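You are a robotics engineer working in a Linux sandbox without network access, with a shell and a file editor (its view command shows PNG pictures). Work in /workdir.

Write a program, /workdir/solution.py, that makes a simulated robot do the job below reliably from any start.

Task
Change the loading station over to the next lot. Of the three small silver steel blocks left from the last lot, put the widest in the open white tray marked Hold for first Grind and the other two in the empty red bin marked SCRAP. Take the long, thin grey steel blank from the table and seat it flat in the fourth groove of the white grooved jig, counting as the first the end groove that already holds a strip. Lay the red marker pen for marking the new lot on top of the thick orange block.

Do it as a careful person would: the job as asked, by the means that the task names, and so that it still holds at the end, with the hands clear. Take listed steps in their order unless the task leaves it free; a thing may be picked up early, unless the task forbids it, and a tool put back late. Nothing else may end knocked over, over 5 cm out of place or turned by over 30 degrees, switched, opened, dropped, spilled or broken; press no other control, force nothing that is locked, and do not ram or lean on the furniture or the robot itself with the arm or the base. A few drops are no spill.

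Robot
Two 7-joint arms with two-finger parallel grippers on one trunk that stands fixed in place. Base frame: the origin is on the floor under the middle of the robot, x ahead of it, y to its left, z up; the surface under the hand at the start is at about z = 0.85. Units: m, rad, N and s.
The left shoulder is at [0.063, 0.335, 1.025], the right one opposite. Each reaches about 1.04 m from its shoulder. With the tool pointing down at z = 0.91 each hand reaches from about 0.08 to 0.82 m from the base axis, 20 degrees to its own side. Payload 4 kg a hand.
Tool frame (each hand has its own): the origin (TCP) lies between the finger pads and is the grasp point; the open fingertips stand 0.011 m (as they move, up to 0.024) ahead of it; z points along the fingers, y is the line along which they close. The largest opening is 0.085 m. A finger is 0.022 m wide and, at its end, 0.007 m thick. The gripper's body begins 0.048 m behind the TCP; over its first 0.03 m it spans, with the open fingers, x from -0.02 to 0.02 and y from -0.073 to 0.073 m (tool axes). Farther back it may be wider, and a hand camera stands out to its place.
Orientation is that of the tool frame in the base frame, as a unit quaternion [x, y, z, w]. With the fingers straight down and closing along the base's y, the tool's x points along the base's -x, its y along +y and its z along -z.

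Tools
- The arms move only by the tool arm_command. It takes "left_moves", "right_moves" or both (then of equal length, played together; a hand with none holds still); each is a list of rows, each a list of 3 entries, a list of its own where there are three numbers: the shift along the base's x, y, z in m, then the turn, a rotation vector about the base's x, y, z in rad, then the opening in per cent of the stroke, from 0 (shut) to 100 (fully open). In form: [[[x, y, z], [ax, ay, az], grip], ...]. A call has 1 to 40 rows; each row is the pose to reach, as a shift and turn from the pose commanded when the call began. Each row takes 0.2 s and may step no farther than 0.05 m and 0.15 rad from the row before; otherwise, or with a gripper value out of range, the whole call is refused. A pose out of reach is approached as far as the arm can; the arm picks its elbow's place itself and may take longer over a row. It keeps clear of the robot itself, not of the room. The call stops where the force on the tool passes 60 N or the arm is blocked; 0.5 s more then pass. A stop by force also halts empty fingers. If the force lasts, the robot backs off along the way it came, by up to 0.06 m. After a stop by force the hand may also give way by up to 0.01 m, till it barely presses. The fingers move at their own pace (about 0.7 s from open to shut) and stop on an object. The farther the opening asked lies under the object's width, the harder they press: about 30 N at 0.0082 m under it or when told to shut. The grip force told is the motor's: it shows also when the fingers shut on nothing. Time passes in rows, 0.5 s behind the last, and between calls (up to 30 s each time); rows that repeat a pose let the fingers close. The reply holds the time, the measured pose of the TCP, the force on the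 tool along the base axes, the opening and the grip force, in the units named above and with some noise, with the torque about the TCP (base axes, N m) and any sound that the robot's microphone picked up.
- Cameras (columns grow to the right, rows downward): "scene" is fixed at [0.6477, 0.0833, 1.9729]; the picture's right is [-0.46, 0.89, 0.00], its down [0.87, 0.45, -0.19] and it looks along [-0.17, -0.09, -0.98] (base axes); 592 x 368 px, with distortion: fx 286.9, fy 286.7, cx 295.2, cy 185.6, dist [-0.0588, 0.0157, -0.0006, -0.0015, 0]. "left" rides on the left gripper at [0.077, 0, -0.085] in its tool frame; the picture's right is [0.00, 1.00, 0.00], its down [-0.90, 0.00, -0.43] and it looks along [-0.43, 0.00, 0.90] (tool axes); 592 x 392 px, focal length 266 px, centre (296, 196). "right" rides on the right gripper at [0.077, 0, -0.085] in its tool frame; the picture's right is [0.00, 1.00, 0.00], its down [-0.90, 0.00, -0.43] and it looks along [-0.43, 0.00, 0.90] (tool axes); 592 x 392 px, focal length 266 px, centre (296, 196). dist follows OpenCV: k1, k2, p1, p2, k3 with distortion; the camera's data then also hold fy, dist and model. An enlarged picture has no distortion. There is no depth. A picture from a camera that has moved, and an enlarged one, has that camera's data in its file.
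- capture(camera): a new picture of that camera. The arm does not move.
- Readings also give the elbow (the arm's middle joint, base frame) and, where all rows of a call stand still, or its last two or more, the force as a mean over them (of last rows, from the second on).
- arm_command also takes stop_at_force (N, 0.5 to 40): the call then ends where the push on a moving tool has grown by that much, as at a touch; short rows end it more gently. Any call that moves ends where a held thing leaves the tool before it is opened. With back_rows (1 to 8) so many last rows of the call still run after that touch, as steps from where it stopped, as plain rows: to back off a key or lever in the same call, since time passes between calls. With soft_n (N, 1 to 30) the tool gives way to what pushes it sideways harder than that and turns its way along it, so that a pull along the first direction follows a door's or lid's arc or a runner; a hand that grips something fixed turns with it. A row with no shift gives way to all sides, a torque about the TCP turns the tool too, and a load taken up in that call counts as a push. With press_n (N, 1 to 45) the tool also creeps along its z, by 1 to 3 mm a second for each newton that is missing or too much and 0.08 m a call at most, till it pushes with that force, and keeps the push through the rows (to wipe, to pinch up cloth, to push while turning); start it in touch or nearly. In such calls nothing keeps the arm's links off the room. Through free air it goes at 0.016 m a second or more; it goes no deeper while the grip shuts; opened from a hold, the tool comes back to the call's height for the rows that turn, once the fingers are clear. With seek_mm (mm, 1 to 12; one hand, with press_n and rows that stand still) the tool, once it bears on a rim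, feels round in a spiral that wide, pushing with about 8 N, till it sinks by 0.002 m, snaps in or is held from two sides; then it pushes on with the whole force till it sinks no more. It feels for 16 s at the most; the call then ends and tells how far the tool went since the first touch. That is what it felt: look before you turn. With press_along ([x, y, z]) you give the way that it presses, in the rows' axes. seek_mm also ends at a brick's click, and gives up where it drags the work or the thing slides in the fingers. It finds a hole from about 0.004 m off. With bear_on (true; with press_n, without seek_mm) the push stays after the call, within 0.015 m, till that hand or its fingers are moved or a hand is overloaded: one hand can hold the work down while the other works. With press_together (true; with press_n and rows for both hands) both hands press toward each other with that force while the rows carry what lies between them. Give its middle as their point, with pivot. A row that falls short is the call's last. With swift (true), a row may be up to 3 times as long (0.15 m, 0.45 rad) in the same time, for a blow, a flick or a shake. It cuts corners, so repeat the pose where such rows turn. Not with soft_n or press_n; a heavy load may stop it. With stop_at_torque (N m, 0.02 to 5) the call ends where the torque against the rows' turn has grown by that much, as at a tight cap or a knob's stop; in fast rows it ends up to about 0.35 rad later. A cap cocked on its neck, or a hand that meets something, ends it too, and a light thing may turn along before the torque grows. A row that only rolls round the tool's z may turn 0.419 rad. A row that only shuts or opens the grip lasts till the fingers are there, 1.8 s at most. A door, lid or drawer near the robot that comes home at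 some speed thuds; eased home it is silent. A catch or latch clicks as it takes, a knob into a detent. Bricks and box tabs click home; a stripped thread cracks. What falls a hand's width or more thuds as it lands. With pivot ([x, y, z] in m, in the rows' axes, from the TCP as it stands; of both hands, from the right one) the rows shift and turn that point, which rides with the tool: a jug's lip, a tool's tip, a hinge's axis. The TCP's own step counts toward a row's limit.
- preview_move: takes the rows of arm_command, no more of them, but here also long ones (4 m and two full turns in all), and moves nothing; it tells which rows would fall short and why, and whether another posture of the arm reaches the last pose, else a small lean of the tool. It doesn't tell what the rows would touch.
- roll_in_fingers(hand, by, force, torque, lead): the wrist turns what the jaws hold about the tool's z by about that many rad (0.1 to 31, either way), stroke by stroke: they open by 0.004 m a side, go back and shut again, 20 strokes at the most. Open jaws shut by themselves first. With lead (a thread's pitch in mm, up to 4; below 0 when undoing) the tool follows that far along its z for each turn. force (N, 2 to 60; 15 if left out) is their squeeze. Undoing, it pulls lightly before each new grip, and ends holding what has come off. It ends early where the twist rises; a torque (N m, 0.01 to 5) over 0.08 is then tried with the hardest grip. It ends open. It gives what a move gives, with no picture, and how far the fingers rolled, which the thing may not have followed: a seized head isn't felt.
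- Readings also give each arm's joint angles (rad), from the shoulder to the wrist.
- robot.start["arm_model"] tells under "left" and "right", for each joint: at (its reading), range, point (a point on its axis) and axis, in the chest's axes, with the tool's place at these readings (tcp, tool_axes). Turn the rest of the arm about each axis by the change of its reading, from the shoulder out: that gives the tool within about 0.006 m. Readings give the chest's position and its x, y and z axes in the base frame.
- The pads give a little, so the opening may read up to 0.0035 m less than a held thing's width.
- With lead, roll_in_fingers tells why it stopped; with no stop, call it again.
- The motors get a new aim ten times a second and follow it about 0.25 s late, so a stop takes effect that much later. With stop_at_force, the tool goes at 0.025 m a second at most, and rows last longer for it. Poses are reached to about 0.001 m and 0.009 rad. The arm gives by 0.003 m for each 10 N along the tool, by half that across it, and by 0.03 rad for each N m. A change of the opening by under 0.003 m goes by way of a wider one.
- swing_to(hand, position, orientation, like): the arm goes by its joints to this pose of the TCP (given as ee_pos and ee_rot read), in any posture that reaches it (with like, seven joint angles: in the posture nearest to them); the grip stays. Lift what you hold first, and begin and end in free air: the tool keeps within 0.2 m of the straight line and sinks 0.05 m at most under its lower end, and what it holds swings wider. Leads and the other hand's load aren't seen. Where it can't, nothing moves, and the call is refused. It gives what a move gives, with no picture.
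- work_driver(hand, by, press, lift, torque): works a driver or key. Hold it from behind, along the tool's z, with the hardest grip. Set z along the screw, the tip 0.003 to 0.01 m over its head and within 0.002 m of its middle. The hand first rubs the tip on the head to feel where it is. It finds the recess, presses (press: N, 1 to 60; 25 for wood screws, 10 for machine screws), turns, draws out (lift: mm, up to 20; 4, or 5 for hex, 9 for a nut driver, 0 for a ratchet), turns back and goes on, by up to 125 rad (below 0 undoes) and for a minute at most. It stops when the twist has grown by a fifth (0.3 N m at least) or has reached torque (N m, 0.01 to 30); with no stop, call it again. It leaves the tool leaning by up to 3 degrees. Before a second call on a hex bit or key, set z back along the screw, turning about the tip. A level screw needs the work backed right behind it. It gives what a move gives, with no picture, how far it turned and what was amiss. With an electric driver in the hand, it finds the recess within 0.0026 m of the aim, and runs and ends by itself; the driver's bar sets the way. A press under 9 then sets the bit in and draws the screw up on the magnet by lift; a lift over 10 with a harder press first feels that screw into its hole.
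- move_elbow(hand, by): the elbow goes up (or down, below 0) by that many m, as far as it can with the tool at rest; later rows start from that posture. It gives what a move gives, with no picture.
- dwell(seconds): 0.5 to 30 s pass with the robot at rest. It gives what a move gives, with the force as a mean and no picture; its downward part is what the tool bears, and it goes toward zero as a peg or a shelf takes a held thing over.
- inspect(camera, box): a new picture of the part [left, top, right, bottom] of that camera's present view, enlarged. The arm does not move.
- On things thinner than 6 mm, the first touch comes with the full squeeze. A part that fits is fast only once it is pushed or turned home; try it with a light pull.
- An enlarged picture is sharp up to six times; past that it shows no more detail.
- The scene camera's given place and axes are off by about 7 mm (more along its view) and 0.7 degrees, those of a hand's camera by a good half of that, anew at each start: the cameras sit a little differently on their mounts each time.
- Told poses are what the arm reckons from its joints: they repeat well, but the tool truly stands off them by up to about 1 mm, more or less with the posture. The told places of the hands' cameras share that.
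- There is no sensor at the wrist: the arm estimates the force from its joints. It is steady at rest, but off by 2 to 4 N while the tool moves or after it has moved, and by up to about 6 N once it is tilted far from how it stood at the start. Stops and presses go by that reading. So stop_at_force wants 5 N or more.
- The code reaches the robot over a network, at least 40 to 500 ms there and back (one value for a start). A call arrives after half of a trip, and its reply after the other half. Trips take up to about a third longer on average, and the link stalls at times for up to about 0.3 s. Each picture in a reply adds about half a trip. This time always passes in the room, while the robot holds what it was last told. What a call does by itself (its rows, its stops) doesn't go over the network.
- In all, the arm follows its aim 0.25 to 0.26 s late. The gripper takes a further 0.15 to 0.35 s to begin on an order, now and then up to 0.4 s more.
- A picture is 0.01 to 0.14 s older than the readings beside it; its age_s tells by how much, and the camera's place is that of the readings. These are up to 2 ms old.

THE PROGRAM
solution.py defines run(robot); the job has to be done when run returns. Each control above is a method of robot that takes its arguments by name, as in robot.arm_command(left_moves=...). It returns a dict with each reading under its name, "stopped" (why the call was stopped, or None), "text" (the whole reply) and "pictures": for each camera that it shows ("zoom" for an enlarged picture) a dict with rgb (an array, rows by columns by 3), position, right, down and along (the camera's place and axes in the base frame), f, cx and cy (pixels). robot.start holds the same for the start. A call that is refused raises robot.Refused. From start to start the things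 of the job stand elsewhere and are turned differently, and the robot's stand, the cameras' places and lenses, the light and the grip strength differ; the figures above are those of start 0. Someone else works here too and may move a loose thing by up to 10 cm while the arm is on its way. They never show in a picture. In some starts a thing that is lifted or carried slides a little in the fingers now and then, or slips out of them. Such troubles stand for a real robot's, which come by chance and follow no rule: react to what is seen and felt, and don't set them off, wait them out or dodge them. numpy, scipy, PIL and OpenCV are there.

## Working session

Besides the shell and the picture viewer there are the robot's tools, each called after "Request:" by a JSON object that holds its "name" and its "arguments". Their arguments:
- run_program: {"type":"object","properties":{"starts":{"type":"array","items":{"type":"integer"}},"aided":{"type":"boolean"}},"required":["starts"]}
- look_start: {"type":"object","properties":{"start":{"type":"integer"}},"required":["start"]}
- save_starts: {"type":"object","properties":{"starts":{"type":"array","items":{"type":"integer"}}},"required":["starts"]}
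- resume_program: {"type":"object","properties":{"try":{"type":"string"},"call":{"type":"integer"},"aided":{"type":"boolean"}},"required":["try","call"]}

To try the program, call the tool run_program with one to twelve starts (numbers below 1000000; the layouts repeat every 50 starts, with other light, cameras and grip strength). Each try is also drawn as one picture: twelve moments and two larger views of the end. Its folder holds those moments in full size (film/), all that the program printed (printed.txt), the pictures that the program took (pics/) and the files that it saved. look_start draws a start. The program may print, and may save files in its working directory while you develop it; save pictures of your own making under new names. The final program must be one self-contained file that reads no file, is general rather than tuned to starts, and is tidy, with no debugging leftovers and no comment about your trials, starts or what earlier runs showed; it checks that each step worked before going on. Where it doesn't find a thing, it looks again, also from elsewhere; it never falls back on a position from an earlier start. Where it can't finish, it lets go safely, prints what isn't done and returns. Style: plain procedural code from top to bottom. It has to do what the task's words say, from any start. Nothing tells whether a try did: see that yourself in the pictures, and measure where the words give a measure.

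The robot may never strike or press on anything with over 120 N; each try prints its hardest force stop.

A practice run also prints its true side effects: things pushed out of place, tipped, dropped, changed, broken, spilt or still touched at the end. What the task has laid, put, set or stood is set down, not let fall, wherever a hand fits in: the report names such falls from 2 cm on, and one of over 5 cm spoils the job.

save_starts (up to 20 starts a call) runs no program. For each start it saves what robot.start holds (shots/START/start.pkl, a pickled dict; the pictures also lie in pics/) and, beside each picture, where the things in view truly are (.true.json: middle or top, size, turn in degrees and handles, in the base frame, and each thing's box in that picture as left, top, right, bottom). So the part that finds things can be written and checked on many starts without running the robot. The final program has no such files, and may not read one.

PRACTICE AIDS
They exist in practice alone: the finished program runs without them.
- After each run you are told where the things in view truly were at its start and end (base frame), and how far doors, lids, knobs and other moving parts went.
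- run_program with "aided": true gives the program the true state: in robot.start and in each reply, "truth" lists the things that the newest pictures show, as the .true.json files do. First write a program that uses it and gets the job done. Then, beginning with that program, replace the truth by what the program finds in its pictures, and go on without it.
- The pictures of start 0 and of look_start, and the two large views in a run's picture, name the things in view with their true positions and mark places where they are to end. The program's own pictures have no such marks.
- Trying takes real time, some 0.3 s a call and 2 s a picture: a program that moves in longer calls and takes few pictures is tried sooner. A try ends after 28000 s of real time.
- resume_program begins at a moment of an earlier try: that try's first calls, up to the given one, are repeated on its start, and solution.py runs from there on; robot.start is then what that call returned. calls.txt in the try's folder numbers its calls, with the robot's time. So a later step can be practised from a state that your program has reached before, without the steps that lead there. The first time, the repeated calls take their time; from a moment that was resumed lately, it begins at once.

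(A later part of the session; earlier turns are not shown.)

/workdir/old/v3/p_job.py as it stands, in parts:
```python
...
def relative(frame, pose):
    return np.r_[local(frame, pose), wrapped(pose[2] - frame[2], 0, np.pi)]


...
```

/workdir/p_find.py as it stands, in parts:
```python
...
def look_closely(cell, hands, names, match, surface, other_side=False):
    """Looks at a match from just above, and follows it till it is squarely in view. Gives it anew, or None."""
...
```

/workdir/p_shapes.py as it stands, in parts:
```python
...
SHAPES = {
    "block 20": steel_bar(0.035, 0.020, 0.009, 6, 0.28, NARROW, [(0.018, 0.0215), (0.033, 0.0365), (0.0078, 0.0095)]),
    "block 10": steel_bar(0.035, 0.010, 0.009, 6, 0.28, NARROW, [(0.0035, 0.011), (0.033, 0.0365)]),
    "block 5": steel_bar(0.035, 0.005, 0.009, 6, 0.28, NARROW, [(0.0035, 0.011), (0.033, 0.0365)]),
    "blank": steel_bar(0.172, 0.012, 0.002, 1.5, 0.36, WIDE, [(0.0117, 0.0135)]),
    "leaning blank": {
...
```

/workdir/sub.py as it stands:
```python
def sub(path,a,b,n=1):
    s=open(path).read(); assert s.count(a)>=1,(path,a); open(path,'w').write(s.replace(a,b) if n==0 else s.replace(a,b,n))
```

View /workdir/pics/a.png

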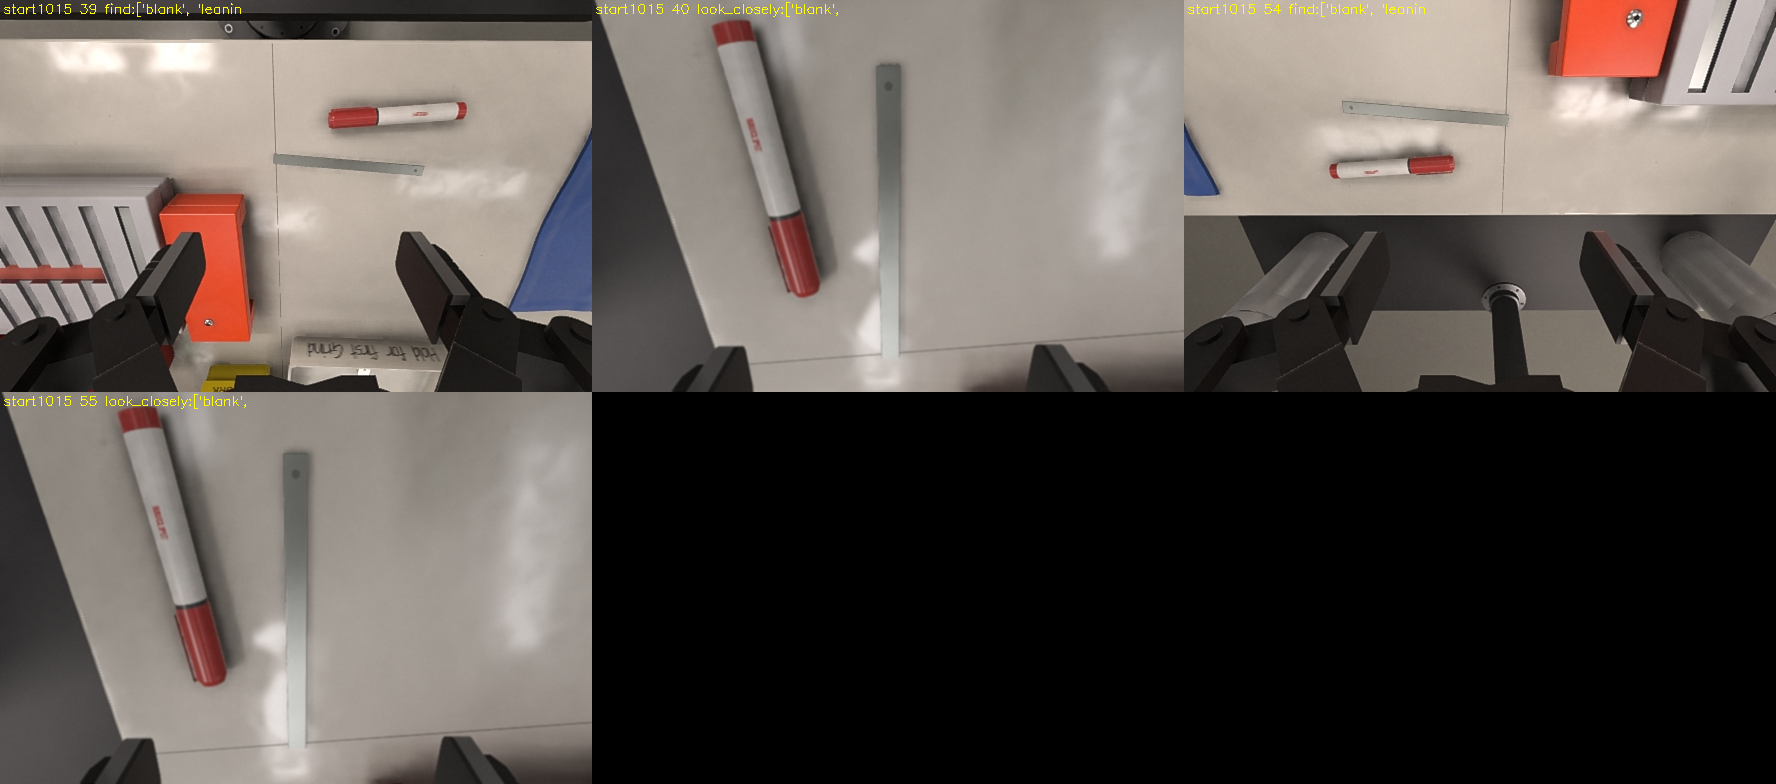

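```bash
cd /workdir && wc -l p_*.py && cat p_find.py
```

```text
  257 p_arm.py
  309 p_find.py
  187 p_fit.py
  477 p_job.py
  109 p_shapes.py
  179 p_vision.py
 1518 total


# ---------------------------------------------------------------- finding the things

# From where the table is searched, in the frame of the jig's first place.
LOOKOUTS = [(-0.12, -0.1), (-0.12, 0.14), (-0.12, 0.36), (0.06, 0.36), (0.06, 0.1), (0.08, -0.1), (0.22, 0.44)]
TABLE_EDGE = -0.24

# Where the search for the large things begins, in the same frame.
NEIGHBOURS = [("bin", 0.17, -0.07, np.pi / 2), ("orange block", 0.02, 0.18, 0), ("tray", 0.28, 0.42, np.pi / 2)]

# What a small thing can lie on, and how high that is.
SURFACES = {"table": TABLE, "jig": TABLE + 0.056, "orange block": TABLE + 0.05,
            "tray": TABLE + 0.0035, "bin": TABLE + 0.0035}


def own_parts(cell, hand):
    """The corners of the fingers and of the load, which the hand's camera sees."""
    stance, half, load = cell[hand]["stance"], cell[hand]["gap"] / 2, cell[hand]["load"]
    tips = 1.8 * (2 * half) ** 2
    parts = [[(0.013, half - 0.002, half + 0.012, tips - 0.002), (0.015, half - 0.002, half + 0.02, tips + 0.04)],
             [(0.021, half, half + 0.03, tips + 0.034), (0.021, 0, 0.08, 0.09)]]
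    bodies = [[(x, side * y, z) for width, inner, outer, z in part for x in (-width, width) for y in (inner, outer)]
              for part in parts for side in (-1, 1)]
    if load:
        bodies.append(load_points(load, 0.003, SHAPES[load["name"]]["level"]))
    return [stance[:3] + hand_turn(stance).apply(body) for body in bodies]


def box_corners(box):
    pose, length, width, top = box
    return place(pose, [(x, y, z) for x in (-length, length) for y in (-width, width) for z in (TABLE, top)])


def table_cover(cell):
    """The corners of the large things, whose edges must not be taken for a small thing's."""
    fixed = [box_corners(box) for box in boxes(cell, leave_out=cell["things"])]
    return fixed + [np.vstack([box_corners(box) for box in solids(name, pose)])
                    for name, pose in cell["things"].items() if name in LARGE]


def look(cell, hand, box=None):
    if box is None:
        picture = cell["robot"].capture(camera=hand)["pictures"][hand]
    else:
        picture = cell["robot"].inspect(camera=hand, box=box)["pictures"]["zoom"]
    return masked(make_view(picture, cell[hand]["mount"]), own_parts(cell, hand))


def holder(cell):
    """The hand that holds something, if one does."""
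    return next((hand for hand in SIDE if cell[hand]["load"]), None)


def hands_for(*points):
    """Both hands, first the one that has less far to reach."""
    return sorted(SIDE, key=lambda hand: max(np.linalg.norm(point[:2] - shoulder(hand)[:2]) for point in points))


def go_over(cell, hands, point, height, yaws, ahead=0.0):
    """Takes the first of the hands that can to where its camera looks at the point, and tells which."""
    for hand in [holder(cell)] if holder(cell) else hands:
        away = outward(hand, point)
        options = [(np.r_[point[:2] + ahead * heading(yaw + turn) - (height + more) * np.sin(tilt) * away,
                          point[2] + (height + more) * np.cos(tilt), yaw + turn, tilt * away],
                    0.03 * abs(tilt) + 0.04 * abs(turn) + 0.3 * more)
                   for yaw in yaws for turn in (0, -0.25, 0.25, -0.5, 0.5)
                   for tilt in (0, 0.15, -0.15, 0.3, -0.3, 0.45) for more in (0, 0.05)]
        opening = cell[hand]["opening"] if cell[hand]["load"] else STROKE
        stance = best_stance(cell, hand, options, hand_points(opening, cell[hand]["load"]), 0.012)
        if stance is not None:
            use(cell, hand)
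            cell[hand]["opening"] = opening
            travel(cell, hand, stance)
            return hand
    return None


def lies_within(cell, surface, point, margin=0.0):
    if surface == "table":
        return local(cell["station"], point)[0] > TABLE_EDGE
    if surface == "jig":
        pose, *half, _ = solids("jig", cell["things"]["jig"])[0]
    else:
        pose, half = cell["things"][surface], np.divide(SHAPES[surface]["size"][:2], 2)
    return (abs(local(pose, point)) + margin < half).all()


def kind_of(names):
    """The shapes that a picture is matched to: a block is told from the others by fitting all three."""
    return BLOCKS if names[0] in BLOCKS else names[:1]


def leaning_blanks(cell, view, centre, half):
    """Matches for a blank with one end on the table and the other on a known thing; a pose ends with the slope."""
    matches, along = [], np.arange(0.02, 0.175, 0.002)
    for score, name, pose in search(masked(view, table_cover(cell)), ["leaning blank"], centre, half):
        sharp, pose, slope = fit_leaning(view, pose)
        line = place(pose, np.c_[along - SHAPES[name]["size"][0] / 2, 0 * along, 0 * along])
        prop = max(np.arctan((abs(local(box, line)) - 0.003 < size).all(1) * (top - TABLE) / along).max()
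                   for box, *size, top in boxes(cell, STEEL))
        if 0 < prop < 0.72 and abs(slope - prop) < 0.2:
            matches.append((0.8 * sharp * score, name, np.r_[pose, (slope + prop) / 2]))
    return matches


def seen_near(cell, view, names, centre, half, surface):
    """The things of the names' kind that a view shows on a surface, the surest first, as (score, name, pose).

    Small things that are surely there are noted as being in the hands' way."""
    if names[0] == "jig":
        # What has fallen on the jig can spoil the search, but hardly the fit of its many edges.
        pose, share = fit(view, "jig", cell["things"]["jig"])
        return best_apart([(share, "jig", pose)] + detect(view, names, centre, half), 0.02, 8)
    if names[0] in LARGE:
        return detect(view, names, centre, half)
    if surface != "table" and not lies_within(cell, surface, centre, -max(half)):
        return []
    cover = table_cover(cell) if surface == "table" else []
    matches = detect(masked(view, cover), kind_of(names), centre, half, SURFACES[surface])
    matches = [match for match in matches if lies_within(cell, surface, match[2])]
    if surface == "table" and "blank" in names and not any(score > SHAPES["blank"]["sure"] for score, _, _ in matches):
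        matches = best_apart(matches + leaning_blanks(cell, view, centre, half), 0, 8)
    for score, name, pose in matches[::-1]:
        if surface == "table" and name != "leaning blank" and score > SHAPES[name]["sure"]:
            cell["things"][name] = pose
    return matches


def look_closely(cell, hands, names, match, surface, other_side=False):
    """Looks at a match from just above, and follows it till it is squarely in view. Gives it anew, or None."""
    _, name, pose = match
    shape, side = SHAPES[name], cell["view yaw"] + np.pi
    for _ in range(3):
        yaw = wrapped(pose[2] + shape["view turn"], side, np.pi)
        hand = go_over(cell, hands, np.r_[pose[:2], SURFACES[surface] + shape["size"][2]], shape["view height"],
                       [yaw] if other_side else [yaw, yaw + np.pi], 0.03 * (name in LARGE))
        if hand is None:
            return None
        cell["view yaw"] = cell[hand]["stance"][3]
        matches = seen_near(cell, look(cell, hand, shape["zoom"]), names, pose, (0.13, 0.13), surface)
        matches = [match for match in matches if match[1] in names and match[0] > shape["least"]]
        if not matches:
            return None
        match = max(matches, key=lambda match: match[0] - 3 * min(np.linalg.norm(match[2][:2] - pose[:2]), 0.04))
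        if alike(match[2], pose, 0.025, 0.3):
            return match
        pose = match[2]
    return None


def confirm(cell, hands, names, match, surface):
    """Makes sure of a match from close by, and from the other side too where it is faint."""
    match = look_closely(cell, hands, names, match, surface)
    if match is None or match[0] > SHAPES[match[1]]["sure"]:
        return match
    second = look_closely(cell, hands, names, match, surface, other_side=True)
    if second is None or second[0] > SHAPES[match[1]]["sure"]:
        return second
    x, y, turn = abs(relative(match[2], second[2]))
    same = y < 0.004 and turn < 0.1 and x < 0.1 * SHAPES[match[1]]["size"][0]
    return max(match, second, key=lambda match: match[0]) if same else None


def near_any(pose, places, distance):
    return sum(np.linalg.norm(pose[:2] - other[:2]) < distance for other in places)


def jig_views(cell):
    """Three views that between them show the jig's top and what may stick out over it, each with the jig's pose."""
    jig, views = cell["things"]["jig"], []
    for x, y, turn in ((0, 0.02, np.pi), (0, -0.04, 0), (-0.07, 0.04, 0)):
        if not go_over(cell, ["right"], place(jig, [x, y, SURFACES["jig"]]), 0.13, [jig[2] + turn]):
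            break
        view = look(cell, "right")
        views.append((view, fit(view, "jig", jig)[0]))
    return views


def least_change(changes, name, pose, base):
    """How much the top of a steel thing differs from what was there before, in the view where it does so least."""
    top = [(x, y, 1) for x in np.linspace(-0.45, 0.45, 20) for y in (-0.3, 0, 0.3)]
    points = place(pose, np.multiply(top, SHAPES[name]["size"]) + [0, 0, base])
    shown = [sample(change["grey"], project(change, points))[in_view(change, project(change, points), 1)]
             for change in changes]
    return min((abs(values).mean() for values in shown if len(values) > 20), default=0)


def steel_on_jig(cell, names):
    """Matches for steel things on the jig, where it looks different from how it did before the job began."""
    changes = [difference(*now, *bare, SURFACES["jig"]) for now, bare in zip(jig_views(cell), cell["bare jig"])]
    matches = [(score * ramp(least_change(changes, name, pose, base), 0.01, 0.05), name, pose)
               for change in changes for base in (SURFACES["jig"], GROOVE_FLOOR)
               for score, name, pose in detect(change, kind_of(names), cell["things"]["jig"], (0.11, 0.18), base)
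               if name in names and lies_within(cell, "jig", pose)]
    return best_apart(matches, 0.012, 8)


def blocks_in_bin(cell, names):
    """Sure matches for blocks on the floor of the bin, looked at over both of its long walls."""
    pose, matches = cell["things"]["bin"], []
    for turn in (np.pi / 2, -np.pi / 2) if names[0] in BLOCKS else ():
        hand = go_over(cell, hands_for(pose), np.r_[pose[:2], TABLE + 0.115], 0.06, [pose[2] + turn], 0.05)
        if hand:
            matches += seen_near(cell, look(cell, hand), names, pose, (0.16, 0.16), "bin")
    return best_apart([match for match in matches if match[1] in names and match[0] > 0.5], 0.012, 8)


def find(cell, names, near, surfaces=("table",), not_at=(), goal=()):
    """Searches for one of the named things, from where it should be outward. Gives name, pose and surface."""
    spots = [near[:2]] + sorted((place(cell["station"], [x, y, 0])[:2] for x, y in LOOKOUTS),
                                key=lambda spot: np.linalg.norm(spot - near[:2]))
    for yaw in (0, np.pi):
        for surface, matches_on in (("jig", steel_on_jig), ("bin", blocks_in_bin)):
            if names[0] in STEEL and surface in surfaces:
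                surfaces = [other for other in surfaces if other != surface]
                for score, name, pose in matches_on(cell, names):
                    if score > SHAPES[name]["least"] and not near_any(pose, not_at, 0.015):
                        return name, pose, surface
        tried = list(not_at)
        for spot in spots:
            hand = go_over(cell, hands_for(spot), np.r_[spot, TABLE], 0.18, [yaw])
            if hand is None:
                continue
            view = look(cell, hand)
            if "marker" not in names:
                seen_near(cell, view, ["marker"], spot, (0.2, 0.25), "table")
            sights = [(match, surface) for surface in surfaces
                      for match in seen_near(cell, view, names, spot, (0.2, 0.25), surface)
                      if match[0] > 0.8 * SHAPES[match[1]]["least"] and not near_any(match[2], tried, 0.015)]
            sights.sort(key=lambda sight: -sight[0][0] * (1 if sight[0][1] in names else 0.4))
            for match, surface in sights[:3]:
                tried.append(match[2])
                match = confirm(cell, hands_for(match[2], *goal), names, match, surface)
                if match and not near_any(match[2], not_at, 0.015):
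                    return match[1], match[2], surface
        surfaces = SURFACES if names[0] not in LARGE else surfaces
    raise LookupError(f"found no {'block' if names[0] in BLOCKS else names[0]}")


def locate(cell, name, guess):
    """Brings the pose of one of the large things up to date."""
    match = confirm(cell, hands_for(guess), [name], (0, name, guess), "table")
    pose = match[2] if match else find(cell, [name], guess)[1]
    cell["things"][name] = np.r_[pose[:2], wrapped(pose[2], guess[2], np.radians(SHAPES[name]["period"]))]


def still_there(cell, view, name):
    """Whether the view shows one of the large things where it is thought to stand."""
    pose = cell["things"][name]
    return any(score > 0.35 and alike(found, pose, 0.008, 0.05)
               for score, _, found in seen_near(cell, view, [name], pose, (0.13, 0.13), "table")[:1])


def calibrate_hand(cell, hand):
    """Shows the jig to a hand's camera from two sides, and so finds how it sits on its mount."""
    views, poses = [], []
    for turn, shift in ((0, -0.04), (np.pi, 0.02)):
        point = place(cell["things"]["jig"], [0, shift, SURFACES["jig"]])
        if not go_over(cell, [hand], point, 0.12, [wrapped(cell["things"]["jig"][2], 0, np.pi) + turn]):
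            return False
        views.append(look(cell, hand))
        matches = search(views[-1], ["jig"], point, (0.15, 0.15), count=3)
        fits = [calibrate(views[-1:], [pose]) for _, _, pose in matches]
        if not fits:
            return False
        poses.append(max(fits, key=lambda fit: fit[2])[1])
    mount, jig, share = calibrate(views, poses)
    if share < 0.7:
        return False
    cell[hand]["mount"], cell["things"]["jig"] = mount, jig
    return True


def wide_views(cell):
    """Views of the table from high up: first from where the hands are, then from other places."""
    for hand in SIDE:
        yield look(cell, hand)
    for x, y in ((0.36, -0.15), (0.45, -0.3), (0.3, 0.05), (0.45, 0.05)):
        move(cell, "left", np.array([0.38, 0.65, 1.1, 1.5, 0, 0]))
        move(cell, "right", np.array([x, y, 1.1, -0.6, 0, 0]))
        yield look(cell, "right")


def face_screws(cell):
    """Turns the orange block's frame so that its screws lie on the side of -y."""
    pose, view = cell["things"]["orange block"], look(cell, min(SIDE, key=lambda hand: abs(cell[hand]["stance"][1])))
    heads = [place(pose, [(x + dx, y + dy, SURFACES["orange block"] + 0.002) for x in (-0.06, 0.06)
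                          for dx in (-0.003, 0, 0.003) for dy in (-0.003, 0, 0.003)]) for y in (-0.01, 0.01)]
    pose[2] += np.pi * np.argmin([colour_along(view, "warm", points).mean() for points in heads])


def survey(cell):
    """Finds the jig, calibrates the hands' cameras on it, and finds the large things round it."""
    for view in wide_views(cell):
        matches = search(view, ["jig"], (0.45, -0.1), (0.25, 0.4), count=3)
        fits = [calibrate([view], [pose]) for _, _, pose in matches]
        _, jig, share = max(fits, key=lambda fit: fit[2], default=(None, None, 0))
        if share > 0.5:
            cell["station"] = cell["things"]["jig"] = jig
            if all(calibrate_hand(cell, hand) or calibrate_hand(cell, hand) for hand in ("left", "right")):
                break
    else:
        raise LookupError("found no jig")
    cell["station"], cell["bare jig"] = cell["things"]["jig"], jig_views(cell)
    for name, x, y, turn in NEIGHBOURS:
        locate(cell, name, np.r_[place(cell["station"], [x, y, 0])[:2], cell["station"][2] + turn])
        if name == "orange block":
            face_screws(cell)
```

```bash
cd /workdir && cat build.sh rep.sh chk.py && ls runs | tail -20
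```

```text
cat p_shapes.py p_vision.py p_fit.py p_arm.py p_find.py p_job.py > solution.py
case "$1" in dev) cat d_spy.py >> solution.py;; shim) cat d_spy.py d_shim.py >> solution.py;; esac
python -m py_compile solution.py
for d in runs/$1*; do echo "== $d $(grep -c '^#' $d/say.txt) calls"; grep "TROUBLE\|TAKE\|INJECT\|HELD\|CAL.*False\|put_aside\b.*None${2:+\|MOVED}" $d/say.txt | grep -v still_there | sed 's/ F \[.*//; s/  */ /g' | cut -c1-150; done
import pickle,glob,sys,numpy as np
for d in sorted(glob.glob('runs/%s*'%sys.argv[1])):
    T=pickle.load(open(d+'/log.pkl','rb'))[-1]['true']
    def rel(a,b):
        p=T[a];c,s=np.cos(p[2]),np.sin(p[2]); return ((T[b][:2]-p[:2])@[[c,-s],[s,c]]*1000).round().astype(int).tolist()+[int(round(T[b][3]*1000))]
    print(d[5:],'bin',rel('bin','block 5'),rel('bin','block 10'),'tray',rel('tray','block 20'),'jig',rel('jig','blank'),'top',rel('orange block','marker'),open(d+'/printed.txt').read().strip())
048_start62
048_start80
049_start1000
049_start1001
049_start1002
049_start1003
049_start1004
049_start1005
049_start1006
049_start1007
049_start1008
049_start1009
049_start1010
049_start1011
050_start1010
050_start1014
050_start1015
050_start1023
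050_start1038
050_start1054
```

```bash
cd /workdir && mkdir -p old/v11 && cp p_*.py old/v11/ && python - <<'E'
from sub import sub
sub('p_find.py','''def confirm(cell, hands, names, match, surface):
    """Makes sure of a match from close by, and from the other side too where it is faint."""
    match = look_closely(cell, hands, names, match, surface)
    if match is None or match[0] > SHAPES[match[1]]["sure"]:
        return match
    second = look_closely(cell, hands, names, match, surface, other_side=True)
    if second is None or second[0] > SHAPES[match[1]]["sure"]:
        return second
    x, y, turn = abs(relative(match[2], second[2]))
    same = y < 0.004 and turn < 0.1 and x < 0.1 * SHAPES[match[1]]["size"][0]
    return max(match, second, key=lambda match: match[0]) if same else None
''','''def surely(match, names):
    return match is not None and match[1] in names and match[0] > SHAPES[match[1]]["sure"]


def confirm(cell, hands, names, match, surface):
    """Makes sure of a match from close by, and from the other side too where it is faint from the first."""
    first = look_closely(cell, hands, names, match, surface)
    if surely(first, names) or (first is None and not surely(match, names)):
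        return first
    second = look_closely(cell, hands, names, first or match, surface, other_side=True)
    if surely(second, names):
        return second
    if first is None or second is None:
        return None
    x, y, turn = abs(relative(first[2], second[2]))
    same = y < 0.004 and turn < 0.1 and x < 0.1 * SHAPES[first[1]]["size"][0]
    return max(first, second, key=lambda match: match[0]) if same else None
''')
E
cat p_job.py
```

```text
# ---------------------------------------------------------------- picking up and setting down
# A load's pose is that of the thing in the level frame of the stance that holds it.

CORNER = 0.011          # half the width of a fingertip
PINCH_LEAN = -0.3       # flat fingertips ride over a thin strip; their corners hold it


def ahead_of(stance, x, y=0.0, z=0.0):
    return stance + np.r_[place([0, 0, stance[3]], [x, y, z]), 0, 0, 0]


def steep_holds(extent):
    """How the low corners of the fingertips can take a block beside a wall, as (lean, shift, turn)."""
    return [(side * lean, side * (CORNER * np.cos(lean) - 0.003 - 0.3 * extent), turn)
            for side, lean, turn in product((1, -1), (0.35, 0.5, 0.65), (0, 0.15, -0.15))]


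def plan_grasp(cell, hand, name, pose, surface):
    """A stance from which the fingers can close on the thing, their opening, and how it will then lie in them."""
    (length, width, _), base, spot = SHAPES[name]["size"], SURFACES[surface], pose
    leans, shifts, rise, middle = (0, 0.2, -0.2), (0, 0.006, -0.006), 0.002, 0
    if name == "marker":
        shifts = (0, 0.015, -0.015, 0.03, -0.03)
    elif name == "blank":
        leans, shifts, rise, middle = (PINCH_LEAN,), (0, -0.02, 0.02, -0.04), 0, -0.003
        x, y, turn = relative(cell["things"]["jig"], pose)
        if surface == "jig" and abs(turn) < 0.45 and abs(x) < (0.07 if abs(turn) < 0.15 else 0.02):
            # The jig's cross channel leaves room for the fingertips.
            y -= x * np.tan(turn)
            if abs(wrapped(y, 0, PITCH)) + length / 2 * abs(turn) < 0.004:
                base, y = GROOVE_FLOOR, y - wrapped(y, 0, PITCH)
            spot, shifts = place(cell["things"]["jig"], [0, y, 0]), (0,)
    usual = [(lean, shift, 0) for shift in shifts for lean in leans]
    ways = [(False, 0.016, 0.006, usual), (False, 0.008, 0.002, usual)]
    if name in BLOCKS:
        ways.insert(1, (True, 0.012, 0.003, usual))
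        ways += [(False, 0.008, 0.002, steep_holds(length)), (True, 0.008, 0.002, steep_holds(width))]
    below = [surface] if surface in ("jig", "orange block") else []
    for by_ends, play, least, holds in ways:
        extent, span, z = (width, length, base) if by_ends else (length, width, base + rise)
        options = [(ahead_of(np.r_[spot[:2], z, yaw + turn, lean * heading(yaw + turn)], middle + shift, 0,
                             CORNER * abs(np.sin(lean))),
                    0.8 * abs(shift) + 0.04 * abs(lean) + 0.03 * abs(turn) + 0.2 * (spot[:2] - pose[:2]) @ heading(yaw))
                   for yaw in pose[2] + np.pi * (by_ends / 2 + np.arange(2)) for lean, shift, turn in holds]
        stance = best_stance(cell, hand, options, hand_points(span + play), least + cell["caution"], [name, *below])
        if stance is not None:
            load = {"name": name, "span": span, "extent": extent, "hang": stance[2] - base,
                    "pose": np.r_[local(stance[[0, 1, 3]], pose)[0], 0, 0], "lean": stance[4:] @ heading(stance[3])}
            return stance, span + play, load
    return None


def plan_lift(cell, hand, name, pose, surface):
    """The same for a leaning blank, which the fingers take between its lower end and its prop."""
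    (length, width, _), slope = SHAPES[name]["size"], pose[3]
    foot = place(pose, [-length / 2, 0, SURFACES[surface]])
    options = []
    for along, turn, tilt in product((0.05, 0.035, 0.02), (0, np.pi), (0, slope / 2, slope)):
        rise = max(along * np.sin(slope) - 0.008, 0.001 + CORNER * abs(np.sin(tilt)))
        point = foot + np.r_[along * np.cos(slope) * heading(pose[2]), rise]
        options.append((np.r_[point, pose[2] + turn, tilt * heading(pose[2])],
                        0.04 * abs(tilt - slope / 2) - 0.2 * along))
    for play, least in ((0.02, 0.006), (0.01, 0.002)):
        stance = best_stance(cell, hand, options, hand_points(width + play), least)
        if stance is not None:
            uphill = np.sign(np.cos(stance[3] - pose[2]))
            lean = stance[4:] @ heading(stance[3]) - uphill * slope
            middle = uphill * (length / 2 - np.linalg.norm(stance[:3] - foot))
            return stance, width + play, {"name": name, "span": width, "extent": length, "lean": lean,
                                          "hang": CORNER * abs(np.sin(lean)), "pose": np.array([middle, 0, 0])}
    return None


def marker_shift(view, pose, base):
    """How far along its axis the marker lies from the pose, going by its red cap; None if it is not there."""
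    along = np.arange(-0.1, 0.1005, 0.001)
    warm = colour_along(view, "warm", place(pose, np.c_[along, 0 * along, 0 * along + base + 0.017]))
    fits = [(np.mean([warm[(along > shift + start) & (along < shift + end)].mean() * sign
                      for start, end, sign in ((0.025, 0.04, 1), (0.004, 0.017, -1), (-0.056, -0.04, -1))]), shift)
            for shift in np.arange(-0.03, 0.0305, 0.001)]
    best = max(fits)[0]
    return np.median([shift for fit, shift in fits if fit > best - 0.01]) if best > 0.2 else None


def slide_out(cell, hand):
    """Draws a load that reaches under the orange block out from under it."""
    stance, load = cell[hand]["stance"], cell[hand]["load"]
    slab = solids("orange block", cell["things"]["orange block"])
    if clearance([stance], load_points(load), slab)[0] < 0.002:
        options = [(ahead_of(stance, *distance * heading(angle), 0.002), distance)
                   for distance in np.arange(0.01, 0.1, 0.01) for angle in np.arange(8) * np.pi / 4]
        free = best_stance(cell, hand, options, hand_points(cell[hand]["gap"], load), 0.004)
        if free is not None:
            move(cell, hand, free, step=0.005)


def touching(point, yaw, tilt):
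    """The stance at which the lowest part of the shut fingertips is at the point."""
    stance = np.r_[point, yaw, tilt]
    corners = hand_turn(stance).apply([(x, y, 0) for x in (-CORNER, CORNER) for y in (-0.007, 0.007)])
    return stance - np.r_[corners[corners[:, 2] < corners[:, 2].min() + 0.0005].mean(0), 0, 0, 0]


def plan_drag(cell, hand, name, pose, surface):
    """Two stances between which shut fingers draw a thing into the open; None if there are none."""
    (length, width, height), points = SHAPES[name]["size"], hand_points(0)
    body = np.array([(x, y, 0) for x in np.linspace(-0.5, 0.5, 15) * length for y in (-width / 2, width / 2)])
    lying, ways = np.r_[pose[:2], SURFACES[surface] + height, pose[2], 0, 0], []
    for distance, angle in product((0.03, 0.05, 0.075), np.arange(12) * np.pi / 6):
        shift = np.r_[distance * heading(pose[2] + angle), 0, 0, 0, 0]
        room = clearance([lying] + path_through([lying, lying + shift], 0.01), body, boxes(cell, [name]))
        if (room.min() > min(room[0], 0) - 0.001 and room[-1] > 0.008
                and all(lies_within(cell, surface, point) for point in place(pose + shift[:3], body))):
            ways.append((min(room[-1], 0.035) - 0.1 * distance, shift))
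    for _, shift in sorted(ways, key=lambda way: -way[0])[:8]:
        options = [(touching(ahead_of(lying, part * length)[:3], pose[2] + turn, tilt * unit(shift[:2])),
                    0.05 * abs(tilt) + 0.03 * abs(part))
                   for part, turn, tilt in product((0, -0.3, 0.3), np.arange(12) * np.pi / 6,
                                                   (0, -0.15, 0.15, -0.3, 0.3, -0.45, -0.6))]
        stance = best_stance(cell, hand, options, points, 0.002, [name])
        if (stance is not None and best_stance(cell, hand, [(stance + shift, 0)], points, 0.002, [name]) is not None
                and plan_grasp(cell, hand, name, pose + shift[:3], surface)):
            return stance, stance + shift
    return None


def first_plan(plan, cell, hands, *thing):
    """The first of the hands for which there is a plan, and that plan."""
    plans = ((hand, plan(cell, hand, *thing)) for hand in hands)
    return next((option for option in plans if option[1]), None)


def drag_clear(cell, hand, start, end):
    use(cell, hand)
    cell[hand]["opening"] = 0
    travel(cell, hand, at_height(start, start[2] + 0.028))
    set_fingers(cell, hand, 0)
    if lower(cell, hand, at_height(start, start[2] - 0.008), 0.002) and cell[hand]["stance"][2] < start[2] + 0.004:
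        touch = cell[hand]["stance"]
        play(cell, hand, path_through([touch, at_height(end, touch[2])], 0.003), press_n=8, press_along=[0, 0, -1])
    cell["last seen"] = cell[hand]["stance"][:2]
    play(cell, hand, [ahead_of(cell[hand]["stance"], 0, 0, rise) for rise in (0.008, 0.016, 0.025)])


def take(cell, hands, name, pose, surface):
    """Picks the thing up, or else draws it away from what is in the fingers' way. Tells whether it is held."""
    cell["things"] = {other: at for other, at in cell["things"].items()
                      if other in LARGE or other == name or not near_any(at, [pose], 0.012)}
    leaning = name == "leaning blank"
    grasp = first_plan(plan_lift if leaning else plan_grasp, cell, hands, name, pose, surface)
    if grasp:
        pick_up(cell, grasp[0], *grasp[1], pose, surface)
    else:
        drag = None if leaning else first_plan(plan_drag, cell, hands, name, pose, surface)
        if drag is None:
            raise RuntimeError("neither hand can get at it")
        drag_clear(cell, drag[0], *drag[1])
    return bool(grasp)


def pick_up(cell, hand, stance, opening, load, pose, surface):
    name = load["name"]
    use(cell, hand)
    cell[hand]["opening"] = opening
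    travel(cell, hand, at_height(stance, stance[2] + 0.028))
    set_fingers(cell, hand, opening)
    thin = name == "blank"
    move(cell, hand, at_height(stance, stance[2] + 0.028))
    touched = lower(cell, hand, at_height(stance, stance[2] - 0.006 * thin), 0.002)
    if touched and cell[hand]["stance"][2] > stance[2] + (0.0015 if thin else 0.004):
        raise RuntimeError("a finger came down on something")
    if name == "marker":
        shift = marker_shift(look(cell, hand), pose, SURFACES[surface])
        if shift is None or abs(shift) > 0.012:
            raise RuntimeError("it is not between the fingers")
    if thin:
        load["hang"] += min(cell[hand]["stance"][2] - stance[2], 0) * (surface == "jig")
        play(cell, hand, [at_height(stance, cell[hand]["stance"][2] - 0.0012)])
    if thin and surface == "jig":
        set_fingers(cell, hand, load["span"] + 0.001)
    set_fingers(cell, hand, load["span"] - 0.0055 if "blank" in name else 0)
    gap = cell[hand]["gap"]
    if not any(low < gap < high for low, high in SHAPES[name]["gaps"]):
        raise RuntimeError("the fingers did not close on it")
    cell[hand]["load"] = {**load, "least gap": gap - 0.003}
    cell["things"].pop(name, None)
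    if surface == "table":
        slide_out(cell, hand)
    move(cell, hand, ahead_of(cell[hand]["stance"], 0, 0, 0.025), step=0.008)


def carrying_stance(load, pose, base):
    """The stance at which the load lies level at the pose."""
    yaw = pose[2] - load["pose"][2]
    return np.r_[place([*pose[:2], yaw], [*-load["pose"][:2], 0])[:2], base + load["hang"],
                 yaw, load["lean"] * heading(yaw)]


def set_down(cell, hand, stance, clear, slack):
    """Lowers the load from the clear height till it rests, lets go and draws back."""
    move(cell, hand, at_height(stance, clear))
    touched = clear > stance[2] + 0.015 and lower(cell, hand, at_height(stance, stance[2] + 0.01), 0.005)
    touched = touched or lower(cell, hand, at_height(stance, stance[2] - 0.008), 0.0015)
    if not touched or cell[hand]["stance"][2] > stance[2] + slack:
        raise RuntimeError("it did not come to rest where it should")
    let_go(cell, hand)
    move(cell, hand, at_height(stance, stance[2] + 0.02), step=0.008)
    move(cell, hand, at_height(stance, max(clear, stance[2] + 0.04)))


def let_go(cell, hand):
    cell[hand]["load"], cell["last seen"] = None, cell[hand]["stance"][:2]
    set_fingers(cell, hand, cell[hand]["gap"] + 0.008)


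def put_aside(cell, hand):
    """Lays the load on a free part of the table that both hands reach."""
    load = cell[hand]["load"]
    poses = [np.r_[place(cell["station"], [x, y, 0])[:2], cell["station"][2] + turn] for x in (-0.185, -0.155, -0.09)
             for y in np.arange(-0.1, 0.42, 0.03) for turn in (np.pi / 2, -np.pi / 2)]
    options = [(carrying_stance(load, pose, TABLE), 0.05 * abs(pose[1])) for pose in poses]
    stance = best_stance(cell, hand, options, hand_points(0.05, load), 0.005)
    if stance is None:
        raise RuntimeError("there is no room on the table")
    travel(cell, hand, at_height(stance, stance[2] + 0.03))
    set_down(cell, hand, stance, stance[2] + 0.03, 0.015)
    cell["things"][load["name"].removeprefix("leaning ")] = ahead_of(stance, load["pose"][0])[[0, 1, 3]]


def bring(cell, hand, target, plan, beside=None):
    """Takes the load to just above the place that the plan chooses, and looks whether the target is still there.

    It looks from the given step beside the place, or else from where the target's near edge is in view.
    Gives the stance for setting down, and the view."""
    for again in (False, True):
        stance, load = plan(cell, hand, target), cell[hand]["load"]
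        if stance is None:
            put_aside(cell, hand)
            raise RuntimeError("the hand cannot get at its place")
        above = at_height(stance, TABLE + SHAPES[target]["size"][2] + 0.03 + load["hang"])
        corners = np.vstack([box_corners(box) for box in solids(target, cell["things"][target])])
        x, y = beside or (np.clip(local(stance[[0, 1, 3]], corners)[:, 0].min() + 0.083, -0.06, 0.03), 0)
        options = [(ahead_of(above, part * x, y), -0.02 * part) for part in (1, 0.5, 0)]
        lookout = best_stance(cell, hand, options, hand_points(cell[hand]["gap"], load), 0.01)
        travel(cell, hand, above if lookout is None else lookout)
        view = look(cell, hand)
        if again or still_there(cell, view, target):
            return np.r_[stance[:3], cell[hand]["stance"][3:]], view
        locate(cell, target, cell["things"][target])


# ---------------------------------------------------------------- the three kinds of place

def put_places(cell):
    """Where the things lie that have been put in their places."""
    return [place(cell["things"][target], [*point, 0]) for target, point in cell["put"]]


def place_within(cell, hand, target):
    """A stance that sets the load on the floor of the bin or the tray, if possible apart from what lies there."""
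    load, pose = cell[hand]["load"], cell["things"][target]
    away, options = outward(hand, pose), []
    sideways, askews = ((0.008,), (0, -0.2, 0.2, -0.35, 0.35)) if target == "bin" else ((0.02, 0.04, 0.055), (0,))
    for x, y in product(np.arange(-0.06, 0.07, 0.02), np.r_[0, sideways, np.negative(sideways)]):
        point = place(pose, [x, y, SURFACES[target] + load["hang"]])
        cost = 0.05 * np.hypot(x, y) + 0.03 * near_any(point, put_places(cell), 0.035)
        for quarter, askew, tilt in product(range(4), askews, (0, 0.12, -0.12, 0.24, 0.36, 0.48)):
            yaw = pose[2] + quarter * np.pi / 2 + askew
            tipped = np.linalg.norm(tilt * away - load["lean"] * heading(yaw))
            options.append((np.r_[point, yaw, tilt * away], cost + 0.01 * abs(askew) + 0.02 * tipped))
    return best_stance(cell, hand, options, hand_points(cell[hand]["gap"] + 0.008, {**load, "hang": 0}), 0.004)


def put_in(cell, hand, target):
    """Sets the load down on the floor of the bin or the tray. Tells whether it is there."""
    stance, _ = bring(cell, hand, target, place_within)
    set_down(cell, hand, stance, TABLE + SHAPES[target]["size"][2] + 0.025, 0.018)
    if not still_there(cell, look(cell, hand), target):
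        locate(cell, target, cell["things"][target])
    return lies_within(cell, target, cell["last seen"], 0.015)


def place_in_groove(cell, hand, target):
    """A stance that sets the blank into the fourth groove; None unless it is held near its middle."""
    load = cell[hand]["load"]
    if abs(load["pose"][0]) > 0.028:
        return None
    options = [(carrying_stance(load, cell["things"][target] + [0, 0, turn], GROOVE_FLOOR), 0) for turn in (0, np.pi)]
    return best_stance(cell, hand, options, hand_points(0.02, load), 0, [target, "orange block"])


def refit_jig(cell, view):
    jig, share = fit(view, "jig", cell["things"]["jig"])
    if share < 0.4:
        raise RuntimeError("the jig is not where it was")
    cell["things"]["jig"] = jig


def blank_across(view, stance, load):
    """The blank's pose in the fingers, with its shift across them and its turn measured on its near half."""
    (length, width, height), x, step = SHAPES["blank"]["size"], load["pose"][0], 0.0001
    along, across = np.meshgrid(np.arange(max(x - length / 2, -0.1) + 0.004, -0.016, 4 * step),
                                np.arange(-0.0085, 0.0085, step), indexing="ij")
    points, fits = np.dstack([along, across, 0 * along + stance[2] - load["hang"] + height]), []
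    for turn in np.arange(-0.03, 0.031, 0.002):
        grey = sample(view["grey"], project(view, place(stance[[0, 1, 3]] + [0, 0, turn], points)))
        slopes = np.sqrt(abs(gaussian_filter(grey, (3, 2.5), order=(0, 1)))).mean(0)
        for gap in round(width / step) + np.arange(-10, 3, 2):
            merit = slopes[:-gap] * slopes[gap:]
            fits.append((merit.max(), across[0, merit.argmax()] + gap * step / 2, turn))
    _, y, turn = max(fits)
    return np.array([x, y + x * turn, turn])


def blank_along(sights, load):
    """The same with its shift along itself measured on its near end, from several pairs of view and stance."""
    (length, _, height), (x, y, turn) = SHAPES["blank"]["size"], load["pose"]
    offsets = np.arange(-0.107, -0.025, 0.00012)
    # The end crosses both margins of the blank in every view; a mark on it or an edge below it does not.
    ends = [sharpness(view, ahead_of(stance, 0, y - x * turn)[[0, 1, 3]] + [0, 0, turn],
                      stance[2] - load["hang"] + height, 1, margin, offsets)
            for view, stance in sights for margin in ((-0.0052, -0.0028), (0.0028, 0.0052))]
    ends = np.prod(np.abs(ends), axis=0) ** (1 / len(ends))
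    ends *= np.exp(-((offsets - max(x - length / 2, -0.1)) / 0.02) ** 2)
    shift = offsets[ends.argmax()] + length / 2 - x if ends.max() > 0.005 else 0
    return load["pose"] + [shift, shift * turn, 0]


def over_groove(cell, hand, view, rise):
    """Lines the blank up above the fourth groove as the view shows it. Gives the stance that seats it."""
    refit_jig(cell, view)
    jig, yaw = cell["things"]["jig"], cell[hand]["stance"][3]
    stance = carrying_stance(cell[hand]["load"], np.r_[jig[:2], wrapped(jig[2], yaw, np.pi)], GROOVE_FLOOR)
    move(cell, hand, at_height(stance, stance[2] + rise), step=0.01)
    return stance


def blank_is_seated(cell, hand):
    """Looks whether the blank lies along the fourth groove and covers no part of its rim."""
    jig = cell["things"]["jig"]
    hand = go_over(cell, [hand, *SIDE], np.r_[jig[:2], GROOVE_FLOOR], 0.1, [jig[2], jig[2] + np.pi]) or hand
    view = look(cell, hand, WIDE)
    refit_jig(cell, view)
    jig = cell["things"]["jig"]
    pose = across_channel(view, jig)
    if pose is None or abs(local(jig, pose)[1]) > 0.002:
        return False
    edges = trace(view, "jig", jig, TABLE, 0.002)
    shown = edges["points"][abs(misfit(view, jig, edges) - 0.0002) < 0.00075]
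    whole, _ = outline(view, "jig", jig, TABLE)
    return (abs(whole[:, 1]) < 0.008).sum() - (abs(shown[:, 1]) < 0.008).sum() < 3


def seat_blank(cell, hand, target):
    """Sets the blank into the fourth groove. Tells whether it lies in it."""
    # The first view is from over the plain ridge beside the groove, so the two show the blank on different grounds.
    _, first = bring(cell, hand, target, place_in_groove, (0.03, PITCH / 2))
    load, beside = cell[hand]["load"], cell[hand]["stance"]
    over_groove(cell, hand, first, 0.02)
    view, above = look(cell, hand), cell[hand]["stance"]
    load["pose"] = blank_across(view, above, load)
    load["pose"] = blank_along([(first, beside), (view, above)], load)
    stance = over_groove(cell, hand, view, 0.015)
    set_down(cell, hand, stance, stance[2] + 0.015, 0.013)
    return blank_is_seated(cell, hand)


def place_on_top(cell, hand, target):
    """A stance that lays the marker along the top of the orange block, beside its screws."""
    load, pose = cell[hand]["load"], cell["things"][target]
    options = [(carrying_stance(load, np.r_[place(pose, [x, 0.009, 0])[:2], pose[2] + turn], SURFACES[target]), abs(x))
               for x in (0, -0.012, 0.012, -0.024, 0.024) for turn in (0, np.pi)]
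    return best_stance(cell, hand, options, hand_points(0.028, load), 0.002, [target])


def lay_on(cell, hand, target):
    """Lays the marker on the orange block. Tells whether it stays well within its top."""
    stance, _ = bring(cell, hand, target, place_on_top)
    set_down(cell, hand, stance, stance[2] + 0.025, 0.012)
    cell["robot"].dwell(seconds=2)
    match = confirm(cell, [hand, *SIDE], ["marker"], (0, "marker", cell["things"][target]), target)
    return match is not None and lies_within(cell, target, match[2], 0.01)


# ---------------------------------------------------------------- the job

# What is moved, where the search for it begins (from the jig), where it goes and how it is put there.
STEPS = [("put the widest block in the tray", ["block 20"], (0.06, 0.36), "tray", put_in),
         ("put the second block in the bin", ["block 10", "block 5"], (-0.16, -0.04), "bin", put_in),
         ("put the third block in the bin", ["block 10", "block 5"], (-0.16, -0.04), "bin", put_in),
         ("seat the blank in the fourth groove", ["blank", "leaning blank"], (-0.14, 0.28), "jig", seat_blank),
         ("lay the marker on the orange block", ["marker"], (-0.1, 0.33), "orange block", lay_on)]


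def back_off(cell):
    """After a mishap, frees empty fingers, raises a hand that is low and straightens a twisted arm."""
    for hand in SIDE:
        try:
            if not cell[hand]["load"] and cell[hand]["opening"] < cell[hand]["gap"] - 0.002:
                set_fingers(cell, hand, cell[hand]["gap"] + 0.008)
            stance = cell[hand]["stance"]
            if stance[2] < TABLE + 0.13:
                move(cell, hand, at_height(stance, stance[2] + 0.02), step=0.01)
            straighten(cell, hand, 0.9)
        except (RuntimeError, cell["robot"].Refused):
            continue


def do_step(cell, names, start, target, put):
    """Moves one thing to its place, trying again after a mishap. Gives what went wrong last, or None."""
    cell["last seen"] = place(cell["station"], [*start, 0])[:2]
    surfaces, missed, trouble = ["table"], [], None
    for _ in range(10):
        try:
            if trouble:
                locate(cell, target, cell["things"][target])
            if not holder(cell):
                not_at = put_places(cell) + [pose for pose in missed if near_any(pose, missed, 0.01) > 2]
                goal = cell["things"][target]
                name, pose, surface = find(cell, names, cell["last seen"], surfaces, not_at, [goal])
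                # Every second try at the same place looks for a hold with more room round the hand.
                cell["last seen"], cell["caution"] = pose[:2], 0.005 * (near_any(pose, missed, 0.01) % 2)
                missed.append(pose)
                if surface == target == "bin":
                    break
                if not take(cell, hands_for(pose, goal), name, pose, surface):
                    continue
            surfaces, missed = SURFACES, []
            if put(cell, holder(cell), target):
                break
            trouble = "it is not in its place"
        except (RuntimeError, cell["robot"].Refused) as error:
            trouble = str(error)
            back_off(cell)
        except LookupError as error:
            return str(error)
    else:
        return trouble or "it could not be picked up"
    cell["put"].append((target, local(cell["things"][target], cell["last seen"])))
    return None


def free_hand(cell, hand):
    """Gets rid of what the hand still holds: on a free part of the table, or else on what lies below it."""
    try:
        put_aside(cell, hand)
    except (RuntimeError, cell["robot"].Refused):
        if cell[hand]["load"]:
            lower(cell, hand, at_height(cell[hand]["stance"], TABLE - 0.005), 0.004)
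            let_go(cell, hand)
        back_off(cell)


def run(robot):
    cell = {"robot": robot, "things": {}, "put": [], "view yaw": 0.0}
    for hand in SIDE:
        cell[hand] = {"opening": STROKE, "load": None, "mount": np.zeros(6), "short of": []}
    note_reply(cell, robot.start)
    steps_left = list(STEPS)
    try:
        survey(cell)
        while steps_left:
            words, *step = steps_left[0]
            trouble = do_step(cell, *step)
            if trouble:
                print(f"Not done: {words} ({trouble}).")
            steps_left.pop(0)
            if holder(cell):
                free_hand(cell, holder(cell))
        for hand in SIDE:
            park(cell, hand)
    except (LookupError, RuntimeError, robot.Refused) as error:
        back_off(cell)
        for words, *_ in steps_left:
            print(f"Not done: {words} ({error}).")
```

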